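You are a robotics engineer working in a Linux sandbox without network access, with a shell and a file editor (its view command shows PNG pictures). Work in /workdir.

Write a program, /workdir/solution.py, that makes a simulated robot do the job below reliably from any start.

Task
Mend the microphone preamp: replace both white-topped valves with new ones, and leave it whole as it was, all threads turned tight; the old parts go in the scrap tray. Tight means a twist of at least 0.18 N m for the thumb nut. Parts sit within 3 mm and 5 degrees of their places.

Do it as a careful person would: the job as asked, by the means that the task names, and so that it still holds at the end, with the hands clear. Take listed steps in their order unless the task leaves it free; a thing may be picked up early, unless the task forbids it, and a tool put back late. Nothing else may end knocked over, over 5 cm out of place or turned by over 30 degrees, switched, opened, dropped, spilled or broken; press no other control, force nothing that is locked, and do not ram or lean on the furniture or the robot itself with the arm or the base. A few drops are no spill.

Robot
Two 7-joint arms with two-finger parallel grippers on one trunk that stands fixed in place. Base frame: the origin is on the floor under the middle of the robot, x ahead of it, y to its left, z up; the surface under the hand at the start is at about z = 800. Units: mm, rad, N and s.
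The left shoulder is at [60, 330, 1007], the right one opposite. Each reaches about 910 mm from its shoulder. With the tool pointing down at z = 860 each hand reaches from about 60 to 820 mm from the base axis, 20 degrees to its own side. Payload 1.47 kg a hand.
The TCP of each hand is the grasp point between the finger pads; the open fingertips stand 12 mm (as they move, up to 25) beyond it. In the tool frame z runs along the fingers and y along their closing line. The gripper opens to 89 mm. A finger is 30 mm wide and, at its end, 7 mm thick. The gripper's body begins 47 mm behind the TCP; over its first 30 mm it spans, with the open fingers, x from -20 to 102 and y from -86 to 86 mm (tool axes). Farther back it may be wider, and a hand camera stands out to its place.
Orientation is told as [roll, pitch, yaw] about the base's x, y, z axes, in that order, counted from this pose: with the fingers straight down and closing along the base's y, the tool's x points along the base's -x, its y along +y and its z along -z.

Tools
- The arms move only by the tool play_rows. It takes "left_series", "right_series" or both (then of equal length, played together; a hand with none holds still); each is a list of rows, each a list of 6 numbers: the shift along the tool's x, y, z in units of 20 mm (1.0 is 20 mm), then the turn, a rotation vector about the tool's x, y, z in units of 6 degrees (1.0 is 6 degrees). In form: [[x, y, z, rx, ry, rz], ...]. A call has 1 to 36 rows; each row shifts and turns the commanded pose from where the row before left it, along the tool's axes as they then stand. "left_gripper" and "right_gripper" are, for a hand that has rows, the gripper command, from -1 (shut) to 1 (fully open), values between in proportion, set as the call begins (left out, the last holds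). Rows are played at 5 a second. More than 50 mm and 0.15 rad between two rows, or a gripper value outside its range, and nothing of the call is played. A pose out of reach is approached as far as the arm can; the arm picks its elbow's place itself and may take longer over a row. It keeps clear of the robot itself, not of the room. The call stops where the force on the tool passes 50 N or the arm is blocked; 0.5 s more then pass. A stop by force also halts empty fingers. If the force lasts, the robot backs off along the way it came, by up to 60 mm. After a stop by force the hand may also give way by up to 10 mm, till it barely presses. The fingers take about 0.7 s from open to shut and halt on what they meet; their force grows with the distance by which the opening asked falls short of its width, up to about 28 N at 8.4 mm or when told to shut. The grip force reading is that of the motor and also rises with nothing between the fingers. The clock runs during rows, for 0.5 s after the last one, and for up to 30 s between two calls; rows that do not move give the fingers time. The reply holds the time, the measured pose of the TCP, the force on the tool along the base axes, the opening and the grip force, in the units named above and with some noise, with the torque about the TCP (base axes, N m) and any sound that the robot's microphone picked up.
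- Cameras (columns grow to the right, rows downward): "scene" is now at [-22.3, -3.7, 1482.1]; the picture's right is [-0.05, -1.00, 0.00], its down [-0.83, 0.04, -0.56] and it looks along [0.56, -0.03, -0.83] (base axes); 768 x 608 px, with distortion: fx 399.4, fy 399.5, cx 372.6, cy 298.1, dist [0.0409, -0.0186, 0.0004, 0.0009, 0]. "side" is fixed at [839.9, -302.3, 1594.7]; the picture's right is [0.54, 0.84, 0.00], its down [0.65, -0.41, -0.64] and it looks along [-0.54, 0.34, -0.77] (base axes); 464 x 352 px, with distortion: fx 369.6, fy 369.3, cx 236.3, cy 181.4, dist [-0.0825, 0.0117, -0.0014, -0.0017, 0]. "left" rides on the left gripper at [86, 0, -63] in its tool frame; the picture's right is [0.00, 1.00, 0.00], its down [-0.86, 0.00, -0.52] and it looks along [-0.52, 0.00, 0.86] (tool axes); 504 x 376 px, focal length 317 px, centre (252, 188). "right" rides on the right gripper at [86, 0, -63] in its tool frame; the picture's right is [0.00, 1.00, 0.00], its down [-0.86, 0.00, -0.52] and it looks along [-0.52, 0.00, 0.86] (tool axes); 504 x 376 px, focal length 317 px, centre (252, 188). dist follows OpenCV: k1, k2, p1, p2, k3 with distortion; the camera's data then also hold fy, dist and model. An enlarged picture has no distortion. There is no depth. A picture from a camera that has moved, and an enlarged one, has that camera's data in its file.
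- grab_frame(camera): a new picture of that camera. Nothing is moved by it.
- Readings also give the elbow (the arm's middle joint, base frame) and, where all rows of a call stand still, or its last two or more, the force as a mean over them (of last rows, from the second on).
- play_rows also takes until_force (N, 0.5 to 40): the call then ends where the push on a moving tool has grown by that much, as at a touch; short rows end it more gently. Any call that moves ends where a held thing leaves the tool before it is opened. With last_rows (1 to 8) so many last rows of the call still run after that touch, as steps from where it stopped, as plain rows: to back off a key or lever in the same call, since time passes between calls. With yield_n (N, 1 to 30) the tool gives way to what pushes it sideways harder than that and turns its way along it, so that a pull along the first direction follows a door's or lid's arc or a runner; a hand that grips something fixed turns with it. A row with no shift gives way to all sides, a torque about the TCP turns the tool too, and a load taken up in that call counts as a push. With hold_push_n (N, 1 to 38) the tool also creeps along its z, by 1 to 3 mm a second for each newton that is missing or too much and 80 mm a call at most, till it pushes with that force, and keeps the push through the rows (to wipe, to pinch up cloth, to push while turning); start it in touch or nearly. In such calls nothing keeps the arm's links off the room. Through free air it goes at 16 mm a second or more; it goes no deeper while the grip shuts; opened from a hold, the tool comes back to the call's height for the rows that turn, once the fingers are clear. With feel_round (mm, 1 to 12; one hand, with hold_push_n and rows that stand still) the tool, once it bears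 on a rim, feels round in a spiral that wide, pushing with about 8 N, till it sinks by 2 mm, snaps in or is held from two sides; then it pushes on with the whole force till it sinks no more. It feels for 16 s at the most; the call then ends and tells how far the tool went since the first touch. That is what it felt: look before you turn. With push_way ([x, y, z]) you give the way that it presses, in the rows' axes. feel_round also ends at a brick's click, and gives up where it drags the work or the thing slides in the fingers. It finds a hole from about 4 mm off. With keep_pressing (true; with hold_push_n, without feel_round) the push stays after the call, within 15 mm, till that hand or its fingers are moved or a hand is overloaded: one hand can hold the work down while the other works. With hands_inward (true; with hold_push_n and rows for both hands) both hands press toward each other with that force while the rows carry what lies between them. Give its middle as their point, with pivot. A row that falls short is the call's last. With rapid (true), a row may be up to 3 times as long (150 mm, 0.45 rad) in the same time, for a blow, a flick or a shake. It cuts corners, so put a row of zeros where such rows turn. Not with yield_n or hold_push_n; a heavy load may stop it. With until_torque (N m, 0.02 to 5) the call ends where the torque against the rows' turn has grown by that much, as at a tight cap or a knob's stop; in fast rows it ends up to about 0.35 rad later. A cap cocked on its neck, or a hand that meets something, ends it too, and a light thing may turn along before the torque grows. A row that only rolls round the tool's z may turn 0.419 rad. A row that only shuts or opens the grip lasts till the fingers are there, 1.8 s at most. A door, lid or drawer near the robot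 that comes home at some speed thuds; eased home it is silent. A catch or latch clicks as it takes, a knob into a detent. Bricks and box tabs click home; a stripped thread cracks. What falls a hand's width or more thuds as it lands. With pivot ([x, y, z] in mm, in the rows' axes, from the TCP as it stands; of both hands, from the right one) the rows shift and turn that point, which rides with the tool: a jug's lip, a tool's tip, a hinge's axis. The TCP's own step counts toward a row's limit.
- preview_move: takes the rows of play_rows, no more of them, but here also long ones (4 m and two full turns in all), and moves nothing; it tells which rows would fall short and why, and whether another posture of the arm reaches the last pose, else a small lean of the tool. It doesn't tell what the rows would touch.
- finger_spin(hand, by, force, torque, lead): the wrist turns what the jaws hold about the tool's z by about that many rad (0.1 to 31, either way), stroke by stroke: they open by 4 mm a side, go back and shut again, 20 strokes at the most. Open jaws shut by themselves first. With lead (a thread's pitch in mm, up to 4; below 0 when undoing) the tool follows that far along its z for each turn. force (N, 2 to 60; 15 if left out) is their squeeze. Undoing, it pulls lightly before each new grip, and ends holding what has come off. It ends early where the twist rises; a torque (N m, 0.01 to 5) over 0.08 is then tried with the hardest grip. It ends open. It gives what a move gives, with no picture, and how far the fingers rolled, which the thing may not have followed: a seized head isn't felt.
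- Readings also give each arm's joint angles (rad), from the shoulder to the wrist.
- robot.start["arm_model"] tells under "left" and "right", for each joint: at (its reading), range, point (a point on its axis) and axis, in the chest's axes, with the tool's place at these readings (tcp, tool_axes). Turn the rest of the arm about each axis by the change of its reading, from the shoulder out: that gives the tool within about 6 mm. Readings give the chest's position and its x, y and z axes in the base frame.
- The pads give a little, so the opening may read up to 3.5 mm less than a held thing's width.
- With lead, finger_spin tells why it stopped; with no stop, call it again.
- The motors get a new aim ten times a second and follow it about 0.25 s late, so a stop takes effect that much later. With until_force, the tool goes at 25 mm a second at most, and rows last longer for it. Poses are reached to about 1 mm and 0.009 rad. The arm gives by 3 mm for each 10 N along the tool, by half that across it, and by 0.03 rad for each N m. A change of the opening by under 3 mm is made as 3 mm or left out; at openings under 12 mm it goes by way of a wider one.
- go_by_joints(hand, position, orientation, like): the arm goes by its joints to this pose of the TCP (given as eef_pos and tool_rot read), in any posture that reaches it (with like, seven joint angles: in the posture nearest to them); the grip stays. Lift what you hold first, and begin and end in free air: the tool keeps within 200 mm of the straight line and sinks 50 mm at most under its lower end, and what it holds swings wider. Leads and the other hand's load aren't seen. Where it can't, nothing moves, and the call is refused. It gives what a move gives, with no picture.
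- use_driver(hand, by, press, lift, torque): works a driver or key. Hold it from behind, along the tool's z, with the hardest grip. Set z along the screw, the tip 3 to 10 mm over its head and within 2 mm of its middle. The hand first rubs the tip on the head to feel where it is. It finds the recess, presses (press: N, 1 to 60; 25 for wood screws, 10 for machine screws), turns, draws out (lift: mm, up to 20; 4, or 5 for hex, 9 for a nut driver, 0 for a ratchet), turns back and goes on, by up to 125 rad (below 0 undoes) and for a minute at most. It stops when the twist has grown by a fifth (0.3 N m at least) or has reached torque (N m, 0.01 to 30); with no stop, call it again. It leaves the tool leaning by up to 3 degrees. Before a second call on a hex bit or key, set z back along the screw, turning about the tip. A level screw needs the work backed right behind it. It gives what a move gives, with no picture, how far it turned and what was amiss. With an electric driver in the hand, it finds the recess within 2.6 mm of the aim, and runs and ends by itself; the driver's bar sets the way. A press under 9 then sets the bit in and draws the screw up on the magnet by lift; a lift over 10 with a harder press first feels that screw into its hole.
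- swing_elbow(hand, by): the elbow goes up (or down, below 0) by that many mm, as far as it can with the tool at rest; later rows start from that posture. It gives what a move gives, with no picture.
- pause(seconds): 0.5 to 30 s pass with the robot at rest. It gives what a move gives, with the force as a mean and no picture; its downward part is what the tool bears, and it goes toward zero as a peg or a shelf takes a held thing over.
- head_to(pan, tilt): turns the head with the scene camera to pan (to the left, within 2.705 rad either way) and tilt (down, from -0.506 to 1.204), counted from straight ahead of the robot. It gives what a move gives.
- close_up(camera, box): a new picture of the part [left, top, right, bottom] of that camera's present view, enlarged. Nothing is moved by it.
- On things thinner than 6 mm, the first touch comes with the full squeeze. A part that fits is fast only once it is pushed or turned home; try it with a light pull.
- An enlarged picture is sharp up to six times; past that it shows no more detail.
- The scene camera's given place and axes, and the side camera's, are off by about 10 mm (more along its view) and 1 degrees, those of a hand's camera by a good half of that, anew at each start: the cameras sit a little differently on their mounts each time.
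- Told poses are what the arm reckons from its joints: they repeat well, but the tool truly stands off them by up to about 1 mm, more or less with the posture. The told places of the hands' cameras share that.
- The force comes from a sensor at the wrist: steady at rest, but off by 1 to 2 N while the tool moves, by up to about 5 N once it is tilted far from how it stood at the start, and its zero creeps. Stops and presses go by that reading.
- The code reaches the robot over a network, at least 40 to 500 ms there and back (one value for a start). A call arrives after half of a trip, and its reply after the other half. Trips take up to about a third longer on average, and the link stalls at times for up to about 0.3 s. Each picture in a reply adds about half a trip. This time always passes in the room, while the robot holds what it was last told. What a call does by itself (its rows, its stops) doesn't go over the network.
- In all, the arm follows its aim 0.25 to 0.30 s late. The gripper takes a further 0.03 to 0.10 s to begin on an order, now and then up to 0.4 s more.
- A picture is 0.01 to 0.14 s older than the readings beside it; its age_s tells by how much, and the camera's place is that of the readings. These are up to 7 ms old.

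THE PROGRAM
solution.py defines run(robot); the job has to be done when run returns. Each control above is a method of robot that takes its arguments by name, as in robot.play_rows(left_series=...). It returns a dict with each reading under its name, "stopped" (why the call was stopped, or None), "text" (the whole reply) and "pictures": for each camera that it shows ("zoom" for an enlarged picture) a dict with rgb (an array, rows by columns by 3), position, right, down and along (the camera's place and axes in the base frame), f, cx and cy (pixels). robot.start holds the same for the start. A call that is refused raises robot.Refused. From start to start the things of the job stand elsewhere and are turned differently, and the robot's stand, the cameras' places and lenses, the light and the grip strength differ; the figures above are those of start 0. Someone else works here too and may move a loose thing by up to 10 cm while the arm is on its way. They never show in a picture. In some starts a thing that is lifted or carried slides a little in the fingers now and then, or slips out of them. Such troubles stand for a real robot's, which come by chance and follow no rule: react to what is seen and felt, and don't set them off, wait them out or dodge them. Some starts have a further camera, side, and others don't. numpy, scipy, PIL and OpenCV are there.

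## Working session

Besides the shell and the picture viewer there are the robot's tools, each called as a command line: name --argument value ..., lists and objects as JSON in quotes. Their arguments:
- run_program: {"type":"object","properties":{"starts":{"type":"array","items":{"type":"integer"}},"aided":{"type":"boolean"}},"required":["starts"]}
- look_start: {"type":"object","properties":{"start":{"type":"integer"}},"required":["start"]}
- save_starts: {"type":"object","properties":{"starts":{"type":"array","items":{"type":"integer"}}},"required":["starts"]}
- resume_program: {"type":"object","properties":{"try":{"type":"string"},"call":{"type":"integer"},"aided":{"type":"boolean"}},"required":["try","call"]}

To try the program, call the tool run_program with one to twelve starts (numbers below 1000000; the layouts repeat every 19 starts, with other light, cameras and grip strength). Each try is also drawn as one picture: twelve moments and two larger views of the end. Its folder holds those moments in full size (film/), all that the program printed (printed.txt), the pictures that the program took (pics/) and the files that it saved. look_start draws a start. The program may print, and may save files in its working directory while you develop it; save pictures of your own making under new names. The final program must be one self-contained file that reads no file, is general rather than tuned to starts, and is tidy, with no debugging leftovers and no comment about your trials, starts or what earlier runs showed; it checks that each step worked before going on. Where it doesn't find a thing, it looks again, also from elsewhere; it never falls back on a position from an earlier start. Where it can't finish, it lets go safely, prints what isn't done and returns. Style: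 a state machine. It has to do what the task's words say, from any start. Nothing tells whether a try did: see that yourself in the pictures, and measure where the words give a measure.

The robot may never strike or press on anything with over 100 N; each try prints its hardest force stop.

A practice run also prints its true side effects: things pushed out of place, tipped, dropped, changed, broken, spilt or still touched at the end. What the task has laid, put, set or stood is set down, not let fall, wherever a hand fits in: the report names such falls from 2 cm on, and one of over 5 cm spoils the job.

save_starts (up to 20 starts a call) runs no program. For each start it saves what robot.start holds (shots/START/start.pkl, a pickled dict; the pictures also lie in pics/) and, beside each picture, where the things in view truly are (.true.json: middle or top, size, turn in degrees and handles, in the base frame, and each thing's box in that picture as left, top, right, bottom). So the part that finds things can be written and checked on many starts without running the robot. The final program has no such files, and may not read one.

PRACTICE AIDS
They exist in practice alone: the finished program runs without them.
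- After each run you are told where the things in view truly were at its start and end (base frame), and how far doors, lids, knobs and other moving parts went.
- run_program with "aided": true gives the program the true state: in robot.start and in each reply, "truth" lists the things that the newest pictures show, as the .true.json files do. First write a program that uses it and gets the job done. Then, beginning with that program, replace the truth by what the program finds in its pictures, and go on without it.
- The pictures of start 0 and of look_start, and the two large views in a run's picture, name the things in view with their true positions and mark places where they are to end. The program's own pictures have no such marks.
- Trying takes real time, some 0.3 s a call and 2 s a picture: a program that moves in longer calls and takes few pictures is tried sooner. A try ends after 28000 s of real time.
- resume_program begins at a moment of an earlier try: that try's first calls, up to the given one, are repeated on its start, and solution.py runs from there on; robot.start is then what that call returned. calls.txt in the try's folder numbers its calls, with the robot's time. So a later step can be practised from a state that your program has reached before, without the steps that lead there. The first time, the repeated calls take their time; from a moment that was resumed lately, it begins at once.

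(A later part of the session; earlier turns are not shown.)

run_program --starts '[173,174,175,176,177,178,179,180,181,182]'

```text
start 173: the program ran to its end; ended at 1179 s after 450 calls; force stops 0; side effects: none; picture: runs/059_start173/film.png
truly, at the start (base frame, mm): microphone preamp middle [536.0, -29.0, 869.0], turned 177.0 degrees; valve guard middle [538.0, -4.0, 889.0], turned 177.0 degrees; silver-topped valve middle [393.0, 47.0, 811.0], turned 135.0 degrees; silver-topped valve middle [332.0, 44.0, 811.0], turned -172.0 degrees; thumb nut middle [538.0, -4.0, 934.0], turned 177.0 degrees; scrap tray top [415.0, 114.0, 803.0], turned -2.0 degrees; soldering iron middle [402.0, -252.0, 841.0], turned -90.0 degrees; scrap tray middle [415.0, 114.0, 815.0], turned -2.0 degrees; soldering iron cord middle [347.0, -220.0, 809.0]; soldering iron rest middle [400.0, -250.0, 825.0], turned -90.0 degrees; circuit board middle [560.0, -170.0, 850.0], turned 180.0 degrees; circuit board holder middle [560.0, -170.0, 823.0], turned 180.0 degrees; valve holder middle [550.0, 120.0, 808.0], turned 180.0 degrees; tip temperature knob middle [402.0, -401.0, 846.0], turned to 0.0 degrees (shut 0.0, open 270.0); soldering station power switch middle [470.0, -399.0, 841.0], turned to -0.0 degrees (shut 0.0, open 48.0); solder wire reel middle [590.0, -268.0, 831.0], turned -90.0 degrees
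truly, at the end (base frame, mm): microphone preamp middle [537.0, -29.0, 869.0], turned 177.0 degrees; valve guard middle [538.0, -4.0, 889.0], turned 177.0 degrees; silver-topped valve middle [607.0, -8.0, 884.0], turned 176.0 degrees; silver-topped valve middle [511.0, -3.0, 884.0], turned -174.0 degrees; thumb nut middle [538.0, -4.0, 934.0], turned -53.0 degrees; white-topped valve middle [440.0, 116.0, 814.0], turned 148.0 degrees; white-topped valve middle [389.0, 121.0, 814.0], turned -166.0 degrees; scrap tray top [415.0, 114.0, 803.0], turned -2.0 degrees; soldering iron middle [402.0, -252.0, 841.0], turned -90.0 degrees; soldering iron cord middle [347.0, -220.0, 809.0]; tip temperature knob middle [402.0, -401.0, 846.0], turned to 0.0 degrees (shut 0.0, open 270.0); soldering iron rest middle [400.0, -250.0, 825.0], turned -90.0 degrees; soldering station power switch middle [470.0, -399.0, 841.0], turned to -0.0 degrees (shut 0.0, open 48.0); soldering station middle [430.0, -480.0, 857.0], turned 180.0 degrees; circuit board middle [560.0, -170.0, 850.0], turned 180.0 degrees; scrap tray middle [415.0, 114.0, 815.0], turned -2.0 degrees
truly, parts that move: tip temperature knob turns from 0 (shut) to 270 (open) degrees: 0 at the start, 0 to 0 on the way, 0 at the end; soldering station power switch turns from 0 (shut) to 48 (open) degrees: -0 at the start, -0 to -0 on the way, -0 at the end; lead tester test button slides from 0 (shut) to 3 (open) mm: -0 at the start, -0 to -0 on the way, -0 at the end
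The preamp is mended.

start 174: the program ran to its end; ended at 1115 s after 440 calls; force stops 0; side effects: none; picture: runs/059_start174/film.png
truly, at the start (base frame, mm): microphone preamp middle [490.0, -66.0, 869.0], turned -174.0 degrees; valve guard middle [488.0, -42.0, 889.0], turned -174.0 degrees; silver-topped valve middle [331.0, -32.0, 811.0], turned 83.0 degrees; silver-topped valve middle [514.0, -39.0, 884.0], turned -174.0 degrees; silver-topped valve middle [282.0, -88.0, 811.0], turned 51.0 degrees; silver-topped valve middle [419.0, -50.0, 884.0], turned -174.0 degrees; thumb nut middle [488.0, -42.0, 934.0], turned -174.0 degrees; white-topped valve middle [461.0, -45.0, 884.0], turned -174.0 degrees; scrap tray top [355.0, 70.0, 803.0], turned 180.0 degrees; soldering iron middle [352.0, -302.0, 841.0], turned -90.0 degrees; circuit board middle [510.0, -220.0, 850.0], turned 180.0 degrees; soldering iron cord middle [297.0, -270.0, 809.0]; soldering iron rest middle [350.0, -300.0, 825.0], turned -90.0 degrees; circuit board holder middle [510.0, -220.0, 823.0], turned 180.0 degrees; scrap tray middle [355.0, 70.0, 815.0], turned 180.0 degrees; valve holder middle [500.0, 70.0, 808.0], turned 180.0 degrees
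truly, at the end (base frame, mm): microphone preamp middle [490.0, -66.0, 869.0], turned -173.0 degrees; valve guard middle [487.0, -43.0, 889.0], turned -173.0 degrees; silver-topped valve middle [461.0, -45.0, 884.0], turned 171.0 degrees; silver-topped valve middle [556.0, -34.0, 884.0], turned -174.0 degrees; thumb nut middle [487.0, -42.0, 934.0], turned -36.0 degrees; white-topped valve middle [329.0, 67.0, 814.0], turned -179.0 degrees; white-topped valve middle [381.0, 77.0, 814.0], turned -30.0 degrees; scrap tray top [355.0, 70.0, 803.0], turned -180.0 degrees; soldering iron middle [352.0, -302.0, 841.0], turned -90.0 degrees; soldering iron cord middle [297.0, -270.0, 809.0]; soldering iron rest middle [350.0, -300.0, 825.0], turned -90.0 degrees; tip temperature knob middle [352.0, -451.0, 846.0], turned to 0.0 degrees (shut 0.0, open 270.0); soldering station power switch middle [420.0, -449.0, 841.0], turned to -0.0 degrees (shut 0.0, open 48.0); soldering station middle [380.0, -530.0, 857.0], turned 180.0 degrees; circuit board middle [510.0, -220.0, 850.0], turned 180.0 degrees; circuit board holder middle [510.0, -220.0, 823.0], turned 180.0 degrees
truly, parts that move: lead tester test button slides from 0 (shut) to 3 (open) mm: -0 at the start, -0 to -0 on the way, -0 at the end; tip temperature knob turns from 0 (shut) to 270 (open) degrees: 0 at the start, 0 to 0 on the way, 0 at the end; soldering station power switch turns from 0 (shut) to 48 (open) degrees: -0 at the start, -0 to -0 on the way, -0 at the end
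fetch_valve: the valve was not between the fingers
The preamp is mended.

start 175: the program ran to its end; ended at 1045 s after 411 calls; force stops 0; side effects: none; picture: runs/059_start175/film.png
truly, at the start (base frame, mm): microphone preamp middle [409.0, -58.0, 869.0], turned 179.0 degrees; valve guard middle [409.0, -34.0, 889.0], turned 179.0 degrees; silver-topped valve middle [595.0, 47.0, 811.0], turned -132.0 degrees; silver-topped valve middle [555.0, -57.0, 811.0], turned -146.0 degrees; thumb nut middle [409.0, -34.0, 934.0], turned 179.0 degrees; scrap tray top [355.0, 70.0, 803.0], turned 180.0 degrees; scrap tray middle [355.0, 70.0, 815.0], turned 180.0 degrees; valve holder middle [529.0, 102.0, 808.0], turned 171.0 degrees; soldering iron middle [352.0, -302.0, 841.0], turned -90.0 degrees; circuit board middle [510.0, -220.0, 850.0], turned 180.0 degrees; soldering iron cord middle [297.0, -270.0, 809.0]; soldering iron rest middle [350.0, -300.0, 825.0], turned -90.0 degrees; circuit board holder middle [510.0, -220.0, 823.0], turned 180.0 degrees
truly, at the end (base frame, mm): microphone preamp middle [409.0, -58.0, 869.0], turned 179.0 degrees; valve guard middle [409.0, -34.0, 889.0], turned 179.0 degrees; silver-topped valve middle [382.0, -33.0, 884.0], turned 178.0 degrees; silver-topped valve middle [478.0, -35.0, 884.0], turned 180.0 degrees; silver-topped valve middle [340.0, -32.0, 884.0], turned 179.0 degrees; thumb nut middle [409.0, -34.0, 934.0], turned -75.0 degrees; white-topped valve middle [326.0, 67.0, 814.0], turned -45.0 degrees; white-topped valve middle [377.0, 74.0, 814.0], turned -179.0 degrees; scrap tray top [355.0, 70.0, 803.0], turned -180.0 degrees; soldering iron middle [352.0, -302.0,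 841.0], turned -90.0 degrees; soldering iron cord middle [297.0, -270.0, 809.0]; soldering iron rest middle [350.0, -300.0, 825.0], turned -90.0 degrees; tip temperature knob middle [352.0, -451.0, 846.0], turned to 0.0 degrees (shut 0.0, open 270.0); soldering station power switch middle [420.0, -449.0, 841.0], turned to -0.0 degrees (shut 0.0, open 48.0); soldering station middle [380.0, -530.0, 857.0], turned 180.0 degrees; circuit board middle [510.0, -220.0, 850.0], turned 180.0 degrees
truly, parts that move: lead tester test button slides from 0 (shut) to 3 (open) mm: -0 at the start, -0 to -0 on the way, -0 at the end; tip temperature knob turns from 0 (shut) to 270 (open) degrees: 0 at the start, 0 to 0 on the way, 0 at the end; soldering station power switch turns from 0 (shut) to 48 (open) degrees: -0 at the start, -0 to -0 on the way, -0 at the end
The preamp is mended.

start 176: the program ran to its end; ended at 1028 s after 392 calls; force stops 0; side effects: none; picture: runs/059_start176/film.png
truly, at the start (base frame, mm): microphone preamp middle [373.0, 36.0, 869.0], turned 178.0 degrees; valve guard middle [374.0, 61.0, 889.0], turned 178.0 degrees; silver-topped valve middle [432.0, 214.0, 811.0], turned -36.0 degrees; silver-topped valve middle [401.0, 60.0, 884.0], turned 178.0 degrees; silver-topped valve middle [542.0, 150.0, 811.0], turned -111.0 degrees; silver-topped valve middle [305.0, 64.0, 884.0], turned 178.0 degrees; thumb nut middle [374.0, 61.0, 934.0], turned 178.0 degrees; white-topped valve middle [443.0, 58.0, 884.0], turned 178.0 degrees; white-topped valve middle [347.0, 62.0, 884.0], turned 178.0 degrees; scrap tray top [305.0, 170.0, 803.0], turned 180.0 degrees; circuit board middle [460.0, -120.0, 850.0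], turned 180.0 degrees; soldering iron middle [302.0, -202.0, 841.0], turned -90.0 degrees; scrap tray middle [305.0, 170.0, 815.0], turned 180.0 degrees; valve holder middle [446.0, 164.0, 808.0], turned 170.0 degrees; circuit board holder middle [460.0, -120.0, 823.0], turned 180.0 degrees; soldering iron rest middle [300.0, -200.0, 825.0], turned -90.0 degrees
truly, at the end (base frame, mm): microphone preamp middle [373.0, 36.0, 869.0], turned 178.0 degrees; valve guard middle [374.0, 62.0, 889.0], turned 178.0 degrees; silver-topped valve middle [347.0, 62.0, 884.0], turned 164.0 degrees; silver-topped valve middle [443.0, 58.0, 884.0], turned 178.0 degrees; silver-topped valve middle [305.0, 64.0, 884.0], turned 178.0 degrees; thumb nut middle [374.0, 61.0, 934.0], turned -56.0 degrees; white-topped valve middle [278.0, 167.0, 814.0], turned 120.0 degrees; white-topped valve middle [329.0, 154.0, 813.0], turned 119.0 degrees; scrap tray top [305.0, 170.0, 803.0], turned 180.0 degrees; soldering iron middle [302.0, -202.0, 841.0], turned -90.0 degrees; soldering iron cord middle [247.0, -170.0, 809.0]; soldering iron rest middle [300.0, -200.0, 825.0], turned -90.0 degrees; tip temperature knob middle [302.0, -351.0, 846.0], turned to 0.0 degrees (shut 0.0, open 270.0); soldering station power switch middle [370.0, -349.0, 841.0], turned to -0.0 degrees (shut 0.0, open 48.0); soldering station middle [330.0, -430.0, 857.0], turned 180.0 degrees; circuit board middle [460.0, -120.0, 850.0], turned 180.0 degrees
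truly, parts that move: lead tester test button slides from 0 (shut) to 3 (open) mm: -0 at the start, -0 to -0 on the way, -0 at the end; tip temperature knob turns from 0 (shut) to 270 (open) degrees: 0 at the start, 0 to 0 on the way, 0 at the end; soldering station power switch turns from 0 (shut) to 48 (open) degrees: -0 at the start, -0 to -0 on the way, -0 at the end
The preamp is mended.

start 177: the program ran to its end; ended at 1176 s after 426 calls; force stops 0; side effects: none; picture: runs/059_start177/film.png
truly, at the start (base frame, mm): microphone preamp middle [415.0, -169.0, 869.0], turned 180.0 degrees; valve guard middle [415.0, -144.0, 889.0], turned 180.0 degrees; silver-topped valve middle [460.0, 28.0, 811.0], turned 40.0 degrees; silver-topped valve middle [442.0, -144.0, 884.0], turned 180.0 degrees; silver-topped valve middle [686.0, -158.0, 810.0], turned -18.0 degrees; silver-topped valve middle [346.0, -144.0, 884.0], turned 180.0 degrees; thumb nut middle [415.0, -144.0, 934.0], turned 180.0 degrees; white-topped valve middle [484.0, -144.0, 884.0], turned 180.0 degrees; white-topped valve middle [388.0, -144.0, 884.0], turned 180.0 degrees; scrap tray top [355.0, -30.0, 803.0], turned 180.0 degrees; soldering iron middle [352.0, -402.0, 841.0], turned -90.0 degrees; circuit board middle [510.0, -320.0, 850.0], turned 180.0 degrees; soldering iron cord middle [297.0, -370.0, 809.0]; scrap tray middle [355.0, -30.0, 815.0], turned 180.0 degrees; soldering iron rest middle [350.0, -400.0, 825.0], turned -90.0 degrees; circuit board holder middle [510.0, -320.0, 823.0], turned 180.0 degrees
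truly, at the end (base frame, mm): microphone preamp middle [415.0, -169.0, 869.0], turned 180.0 degrees; valve guard middle [415.0, -145.0, 889.0], turned -180.0 degrees; silver-topped valve middle [388.0, -144.0, 884.0], turned 169.0 degrees; silver-topped valve middle [442.0, -144.0, 884.0], turned 180.0 degrees; silver-topped valve middle [484.0, -144.0, 884.0], turned 135.0 degrees; silver-topped valve middle [346.0, -144.0, 884.0], turned 180.0 degrees; thumb nut middle [415.0, -144.0, 934.0], turned -55.0 degrees; white-topped valve middle [368.0, -37.0, 814.0], turned -30.0 degrees; white-topped valve middle [326.0, -39.0, 813.0], turned -31.0 degrees; scrap tray top [355.0, -30.0, 803.0], turned -180.0 degrees; soldering iron middle [352.0, -402.0, 841.0], turned -90.0 degrees; soldering iron cord middle [297.0, -370.0, 809.0]; soldering iron rest middle [350.0, -400.0, 825.0], turned -90.0 degrees; tip temperature knob middle [352.0, -551.0, 846.0], turned to 0.0 degrees (shut 0.0, open 270.0); circuit board middle [510.0, -320.0, 850.0], turned 180.0 degrees; soldering station power switch middle [420.0, -549.0, 841.0], turned to -0.0 degrees (shut 0.0, open 48.0)
truly, parts that move: lead tester test button slides from 0 (shut) to 3 (open) mm: -0 at the start, -0 to -0 on the way, -0 at the end; tip temperature knob turns from 0 (shut) to 270 (open) degrees: 0 at the start, 0 to 0 on the way, 0 at the end; soldering station power switch turns from 0 (shut) to 48 (open) degrees: -0 at the start, -0 to -0 on the way, -0 at the end
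The preamp is mended.

start 178: the program ran to its end; ended at 1204 s after 503 calls; force stops 0; side effects: none; picture: runs/059_start178/film.png
truly, at the start (base frame, mm): microphone preamp middle [515.0, -119.0, 869.0], turned 180.0 degrees; valve guard middle [515.0, -94.0, 889.0], turned 180.0 degrees; silver-topped valve middle [665.0, -92.0, 811.0], turned -100.0 degrees; silver-topped valve middle [689.0, 60.0, 811.0], turned 28.0 degrees; thumb nut middle [515.0, -94.0, 934.0], turned 180.0 degrees; scrap tray top [455.0, 20.0, 803.0], turned 180.0 degrees; scrap tray middle [455.0, 20.0, 815.0], turned 180.0 degrees; soldering iron middle [452.0, -352.0, 841.0], turned -90.0 degrees; soldering iron cord middle [397.0, -320.0, 809.0]; valve holder middle [600.0, 20.0, 808.0], turned 180.0 degrees; soldering iron rest middle [450.0, -350.0, 825.0], turned -90.0 degrees
truly, at the end (base frame, mm): microphone preamp middle [515.0, -119.0, 869.0], turned 180.0 degrees; valve guard middle [515.0, -94.0, 889.0], turned -180.0 degrees; silver-topped valve middle [584.0, -94.0, 884.0], turned 169.0 degrees; silver-topped valve middle [488.0, -94.0, 884.0], turned -172.0 degrees; thumb nut middle [515.0, -94.0, 934.0], turned -180.0 degrees; white-topped valve middle [487.0, 14.0, 814.0], turned -163.0 degrees; white-topped valve middle [427.0, 14.0, 814.0], turned -14.0 degrees; scrap tray top [455.0, 20.0, 803.0], turned -180.0 degrees; soldering iron cord middle [397.0, -320.0, 809.0]; soldering iron middle [452.0, -352.0, 841.0], turned -90.0 degrees; soldering iron rest middle [450.0, -350.0, 825.0], turned -90.0 degrees; tip temperature knob middle [452.0, -501.0, 846.0], turned to 0.0 degrees (shut 0.0, open 270.0); soldering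 station power switch middle [520.0, -499.0, 841.0], turned to -0.0 degrees (shut 0.0, open 48.0); soldering station middle [480.0, -580.0, 857.0], turned 180.0 degrees
truly, parts that move: lead tester test button slides from 0 (shut) to 3 (open) mm: -0 at the start, -0 to -0 on the way, -0 at the end; tip temperature knob turns from 0 (shut) to 270 (open) degrees: 0 at the start, 0 to 0 on the way, 0 at the end; soldering station power switch turns from 0 (shut) to 48 (open) degrees: -0 at the start, -0 to -0 on the way, -0 at the end
fetch_guard: the guard slipped from the fingers
fetch_nut: the nut slipped from the fingers
The preamp is mended.

start 179: the program ran to its end; ended at 1117 s after 400 calls; force stops 0; side effects: none; picture: runs/059_start179/film.png
truly, at the start (base frame, mm): microphone preamp middle [445.0, -62.0, 869.0], turned 177.0 degrees; valve guard middle [446.0, -38.0, 889.0], turned 177.0 degrees; silver-topped valve middle [560.0, 118.0, 811.0], turned -23.0 degrees; silver-topped valve middle [648.0, 90.0, 811.0], turned -51.0 degrees; thumb nut middle [446.0, -38.0, 934.0], turned 177.0 degrees; scrap tray top [405.0, 70.0, 803.0], turned 180.0 degrees; scrap tray middle [405.0, 70.0, 815.0], turned 180.0 degrees; soldering iron middle [402.0, -302.0, 841.0], turned -90.0 degrees; circuit board middle [560.0, -220.0, 850.0], turned 180.0 degrees; soldering iron cord middle [347.0, -270.0, 809.0]; valve holder middle [550.0, 70.0, 808.0], turned 180.0 degrees; soldering iron rest middle [400.0, -300.0, 825.0], turned -90.0 degrees; circuit board holder middle [560.0, -220.0, 823.0], turned 180.0 degrees
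truly, at the end (base frame, mm): microphone preamp middle [445.0, -62.0, 869.0], turned 177.0 degrees; valve guard middle [446.0, -38.0, 889.0], turned 178.0 degrees; silver-topped valve middle [515.0, -41.0, 884.0], turned 167.0 degrees; silver-topped valve middle [419.0, -36.0, 884.0], turned 178.0 degrees; silver-topped valve middle [377.0, -35.0, 884.0], turned 177.0 degrees; thumb nut middle [446.0, -38.0, 934.0], turned -75.0 degrees; white-topped valve middle [418.0, 63.0, 814.0], turned -29.0 degrees; white-topped valve middle [381.0, 68.0, 814.0], turned 151.0 degrees; scrap tray top [405.0, 70.0, 803.0], turned -180.0 degrees; soldering iron middle [402.0, -302.0, 841.0], turned -90.0 degrees; soldering iron cord middle [347.0, -270.0, 809.0]; soldering iron rest middle [400.0, -300.0, 825.0], turned -90.0 degrees; tip temperature knob middle [402.0, -451.0, 846.0], turned to 0.0 degrees (shut 0.0, open 270.0); soldering station power switch middle [470.0, -449.0, 841.0], turned to -0.0 degrees (shut 0.0, open 48.0); soldering station middle [430.0, -530.0, 857.0], turned 180.0 degrees; circuit board middle [560.0, -220.0, 850.0], turned 180.0 degrees
truly, parts that move: lead tester test button slides from 0 (shut) to 3 (open) mm: -0 at the start, -0 to -0 on the way, -0 at the end; tip temperature knob turns from 0 (shut) to 270 (open) degrees: 0 at the start, 0 to 0 on the way, 0 at the end; soldering station power switch turns from 0 (shut) to 48 (open) degrees: -0 at the start, -0 to -0 on the way, -0 at the end
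The preamp is mended.

start 180: the program ran to its end; ended at 1036 s after 403 calls; force stops 0; side effects: none; picture: runs/059_start180/film.png
truly, at the start (base frame, mm): microphone preamp middle [515.0, -69.0, 869.0], turned 180.0 degrees; valve guard middle [515.0, -44.0, 889.0], turned 180.0 degrees; silver-topped valve middle [682.0, 31.0, 810.0], turned -105.0 degrees; silver-topped valve middle [542.0, -44.0, 884.0], turned 180.0 degrees; silver-topped valve middle [744.0, 12.0, 811.0], turned -130.0 degrees; silver-topped valve middle [446.0, -44.0, 884.0], turned 180.0 degrees; thumb nut middle [515.0, -44.0, 934.0], turned 180.0 degrees; white-topped valve middle [584.0, -44.0, 884.0], turned 180.0 degrees; white-topped valve middle [488.0, -44.0, 884.0], turned 180.0 degrees; scrap tray top [455.0, 70.0, 803.0], turned 180.0 degrees; scrap tray middle [455.0, 70.0, 815.0], turned 180.0 degrees; soldering iron middle [452.0, -302.0, 841.0], turned -90.0 degrees; soldering iron cord middle [397.0, -270.0, 809.0]; soldering iron rest middle [450.0, -300.0, 825.0], turned -90.0 degrees; circuit board middle [610.0, -220.0, 850.0], turned 180.0 degrees
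truly, at the end (base frame, mm): microphone preamp middle [515.0, -68.0, 869.0], turned 180.0 degrees; valve guard middle [515.0, -44.0, 889.0], turned -180.0 degrees; silver-topped valve middle [488.0, -44.0, 884.0], turned 134.0 degrees; silver-topped valve middle [542.0, -44.0, 884.0], turned 180.0 degrees; silver-topped valve middle [584.0, -44.0, 884.0], turned 165.0 degrees; silver-topped valve middle [446.0, -44.0, 884.0], turned 180.0 degrees; thumb nut middle [515.0, -44.0, 934.0], turned -10.0 degrees; white-topped valve middle [480.0, 65.0, 814.0], turned 0.0 degrees; white-topped valve middle [430.0, 71.0, 814.0], turned 165.0 degrees; scrap tray top [455.0, 71.0, 803.0], turned -180.0 degrees; soldering iron cord middle [397.0, -270.0, 809.0]; soldering iron middle [452.0, -302.0, 841.0], turned -90.0 degrees; soldering iron rest middle [450.0, -300.0, 825.0], turned -90.0 degrees; tip temperature knob middle [452.0, -451.0, 846.0], turned to 0.0 degrees (shut 0.0, open 270.0); soldering station power switch middle [520.0, -449.0, 841.0], turned to -0.0 degrees (shut 0.0, open 48.0); soldering station middle [480.0, -530.0, 857.0], turned 180.0 degrees
truly, parts that move: lead tester test button slides from 0 (shut) to 3 (open) mm: -0 at the start, -0 to -0 on the way, -0 at the end; tip temperature knob turns from 0 (shut) to 270 (open) degrees: 0 at the start, 0 to 0 on the way, 0 at the end; soldering station power switch turns from 0 (shut) to 48 (open) degrees: -0 at the start, -0 to -0 on the way, -0 at the end
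The preamp is mended.

start 181: the program ran to its end; ended at 1272 s after 456 calls; force stops 0; side effects: none; picture: runs/059_start181/film.png
truly, at the start (base frame, mm): microphone preamp middle [497.0, -117.0, 869.0], turned -177.0 degrees; valve guard middle [496.0, -93.0, 889.0], turned -177.0 degrees; silver-topped valve middle [305.0, -82.0, 811.0], turned 73.0 degrees; silver-topped valve middle [523.0, -92.0, 884.0], turned -177.0 degrees; silver-topped valve middle [458.0, 75.0, 811.0], turned 156.0 degrees; silver-topped valve middle [427.0, -96.0, 884.0], turned -177.0 degrees; thumb nut middle [496.0, -93.0, 934.0], turned -177.0 degrees; white-topped valve middle [565.0, -90.0, 884.0], turned -177.0 degrees; white-topped valve middle [469.0, -94.0, 884.0], turned -177.0 degrees; scrap tray top [355.0, 20.0, 803.0], turned 180.0 degrees; soldering iron middle [352.0, -352.0, 841.0], turned -90.0 degrees; scrap tray middle [355.0, 20.0, 815.0], turned 180.0 degrees; circuit board middle [510.0, -270.0, 850.0], turned 180.0 degrees; soldering iron cord middle [297.0, -320.0, 809.0]; soldering iron rest middle [350.0, -350.0, 825.0], turned -90.0 degrees; valve holder middle [500.0, 20.0, 808.0], turned 180.0 degrees
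truly, at the end (base frame, mm): microphone preamp middle [497.0, -117.0, 869.0], turned -177.0 degrees; valve guard middle [495.0, -93.0, 889.0], turned -177.0 degrees; silver-topped valve middle [469.0, -94.0, 884.0], turned -176.0 degrees; silver-topped valve middle [565.0, -89.0, 884.0], turned 167.0 degrees; thumb nut middle [496.0, -93.0, 934.0], turned 64.0 degrees; white-topped valve middle [330.0, 13.0, 814.0], turned -179.0 degrees; white-topped valve middle [380.0, 25.0, 814.0], turned 165.0 degrees; scrap tray top [355.0, 20.0, 803.0], turned 180.0 degrees; soldering iron middle [352.0, -352.0, 841.0], turned -90.0 degrees; soldering iron cord middle [297.0, -320.0, 809.0]; soldering iron rest middle [350.0, -350.0, 825.0], turned -90.0 degrees; tip temperature knob middle [352.0, -501.0, 846.0], turned to 0.0 degrees (shut 0.0, open 270.0); soldering station power switch middle [420.0, -499.0, 841.0], turned to -0.0 degrees (shut 0.0, open 48.0); soldering station middle [380.0, -580.0, 857.0], turned 180.0 degrees; circuit board middle [510.0, -270.0, 850.0], turned 180.0 degrees; circuit board holder middle [510.0, -270.0, 823.0], turned 180.0 degrees
truly, parts that move: lead tester test button slides from 0 (shut) to 3 (open) mm: -0 at the start, -0 to -0 on the way, -0 at the end; tip temperature knob turns from 0 (shut) to 270 (open) degrees: 0 at the start, 0 to 0 on the way, 0 at the end; soldering station power switch turns from 0 (shut) to 48 (open) degrees: -0 at the start, -0 to -0 on the way, -0 at the end
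The preamp is mended.

start 182: the program ran to its end; ended at 1090 s after 411 calls; force stops 0; side effects: none; picture: runs/059_start182/film.png
truly, at the start (base frame, mm): microphone preamp middle [532.0, -10.0, 869.0], turned 180.0 degrees; valve guard middle [532.0, 14.0, 889.0], turned 180.0 degrees; silver-topped valve middle [702.0, 174.0, 811.0], turned 117.0 degrees; silver-topped valve middle [559.0, 14.0, 884.0], turned 180.0 degrees; silver-topped valve middle [703.0, 95.0, 811.0], turned -99.0 degrees; thumb nut middle [532.0, 14.0, 934.0], turned 180.0 degrees; white-topped valve middle [505.0, 14.0, 884.0], turned 180.0 degrees; scrap tray top [451.0, 131.0, 803.0], turned -14.0 degrees; scrap tray middle [451.0, 131.0, 815.0], turned -14.0 degrees; soldering iron middle [452.0, -252.0, 841.0], turned -90.0 degrees; valve holder middle [600.0, 120.0, 808.0], turned 180.0 degrees; soldering iron cord middle [397.0, -220.0, 809.0]; soldering iron rest middle [450.0, -250.0, 825.0], turned -90.0 degrees
truly, at the end (base frame, mm): microphone preamp middle [532.0, -10.0, 869.0], turned 180.0 degrees; valve guard middle [532.0, 15.0, 889.0], turned 180.0 degrees; silver-topped valve middle [505.0, 15.0, 884.0], turned -180.0 degrees; silver-topped valve middle [601.0, 14.0, 884.0], turned -179.0 degrees; silver-topped valve middle [463.0, 15.0, 884.0], turned 180.0 degrees; thumb nut middle [532.0, 14.0, 934.0], turned 177.0 degrees; white-topped valve middle [476.0, 123.0, 814.0], turned -179.0 degrees; white-topped valve middle [427.0, 133.0, 814.0], turned 151.0 degrees; scrap tray top [451.0, 131.0, 803.0], turned -14.0 degrees; soldering iron cord middle [397.0, -220.0, 809.0]; soldering iron middle [452.0, -252.0, 841.0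], turned -90.0 degrees; soldering iron rest middle [450.0, -250.0, 825.0], turned -90.0 degrees; tip temperature knob middle [452.0, -401.0, 846.0], turned to 0.0 degrees (shut 0.0, open 270.0); soldering station power switch middle [520.0, -399.0, 841.0], turned to -0.0 degrees (shut 0.0, open 48.0); soldering station middle [480.0, -480.0, 857.0], turned 180.0 degrees; scrap tray middle [451.0, 131.0, 815.0], turned -14.0 degrees
truly, parts that move: lead tester test button slides from 0 (shut) to 3 (open) mm: -0 at the start, -0 to -0 on the way, -0 at the end; tip temperature knob turns from 0 (shut) to 270 (open) degrees: 0 at the start, 0 to 0 on the way, 0 at the end; soldering station power switch turns from 0 (shut) to 48 (open) degrees: -0 at the start, -0 to -0 on the way, -0 at the end
The preamp is mended.
```

View /workdir/runs/059_start178/film.png

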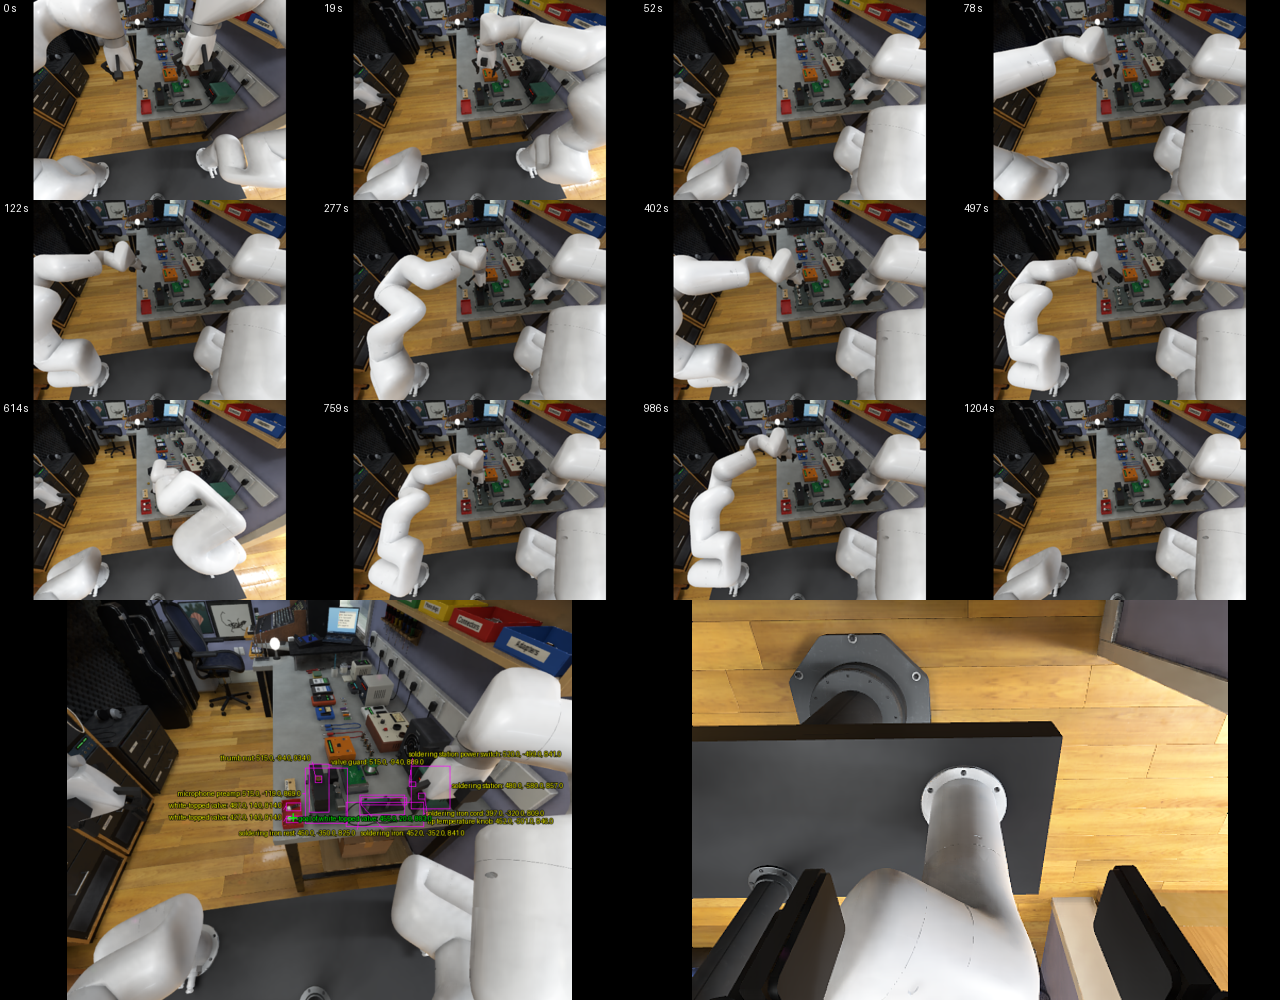

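```bash
cd /workdir; for r in runs/05[78]*; do grep -h "finger" $r/log.txt | tail -1 | sed -E 's/.*el \[[^]]*\]//; s/ q \[.*//' | cut -c1-170; done | sed -E 's/^ *-?[0-9.]+//' | sort | uniq -c; cmp solution.py old/final_059.py && echo "final build in place"; cmp solution.py runs/059_start178/solution.py && echo "same as tried"
```

```text
     20   the twist at the wrist rose to the torque asked for
final build in place
same as tried
```

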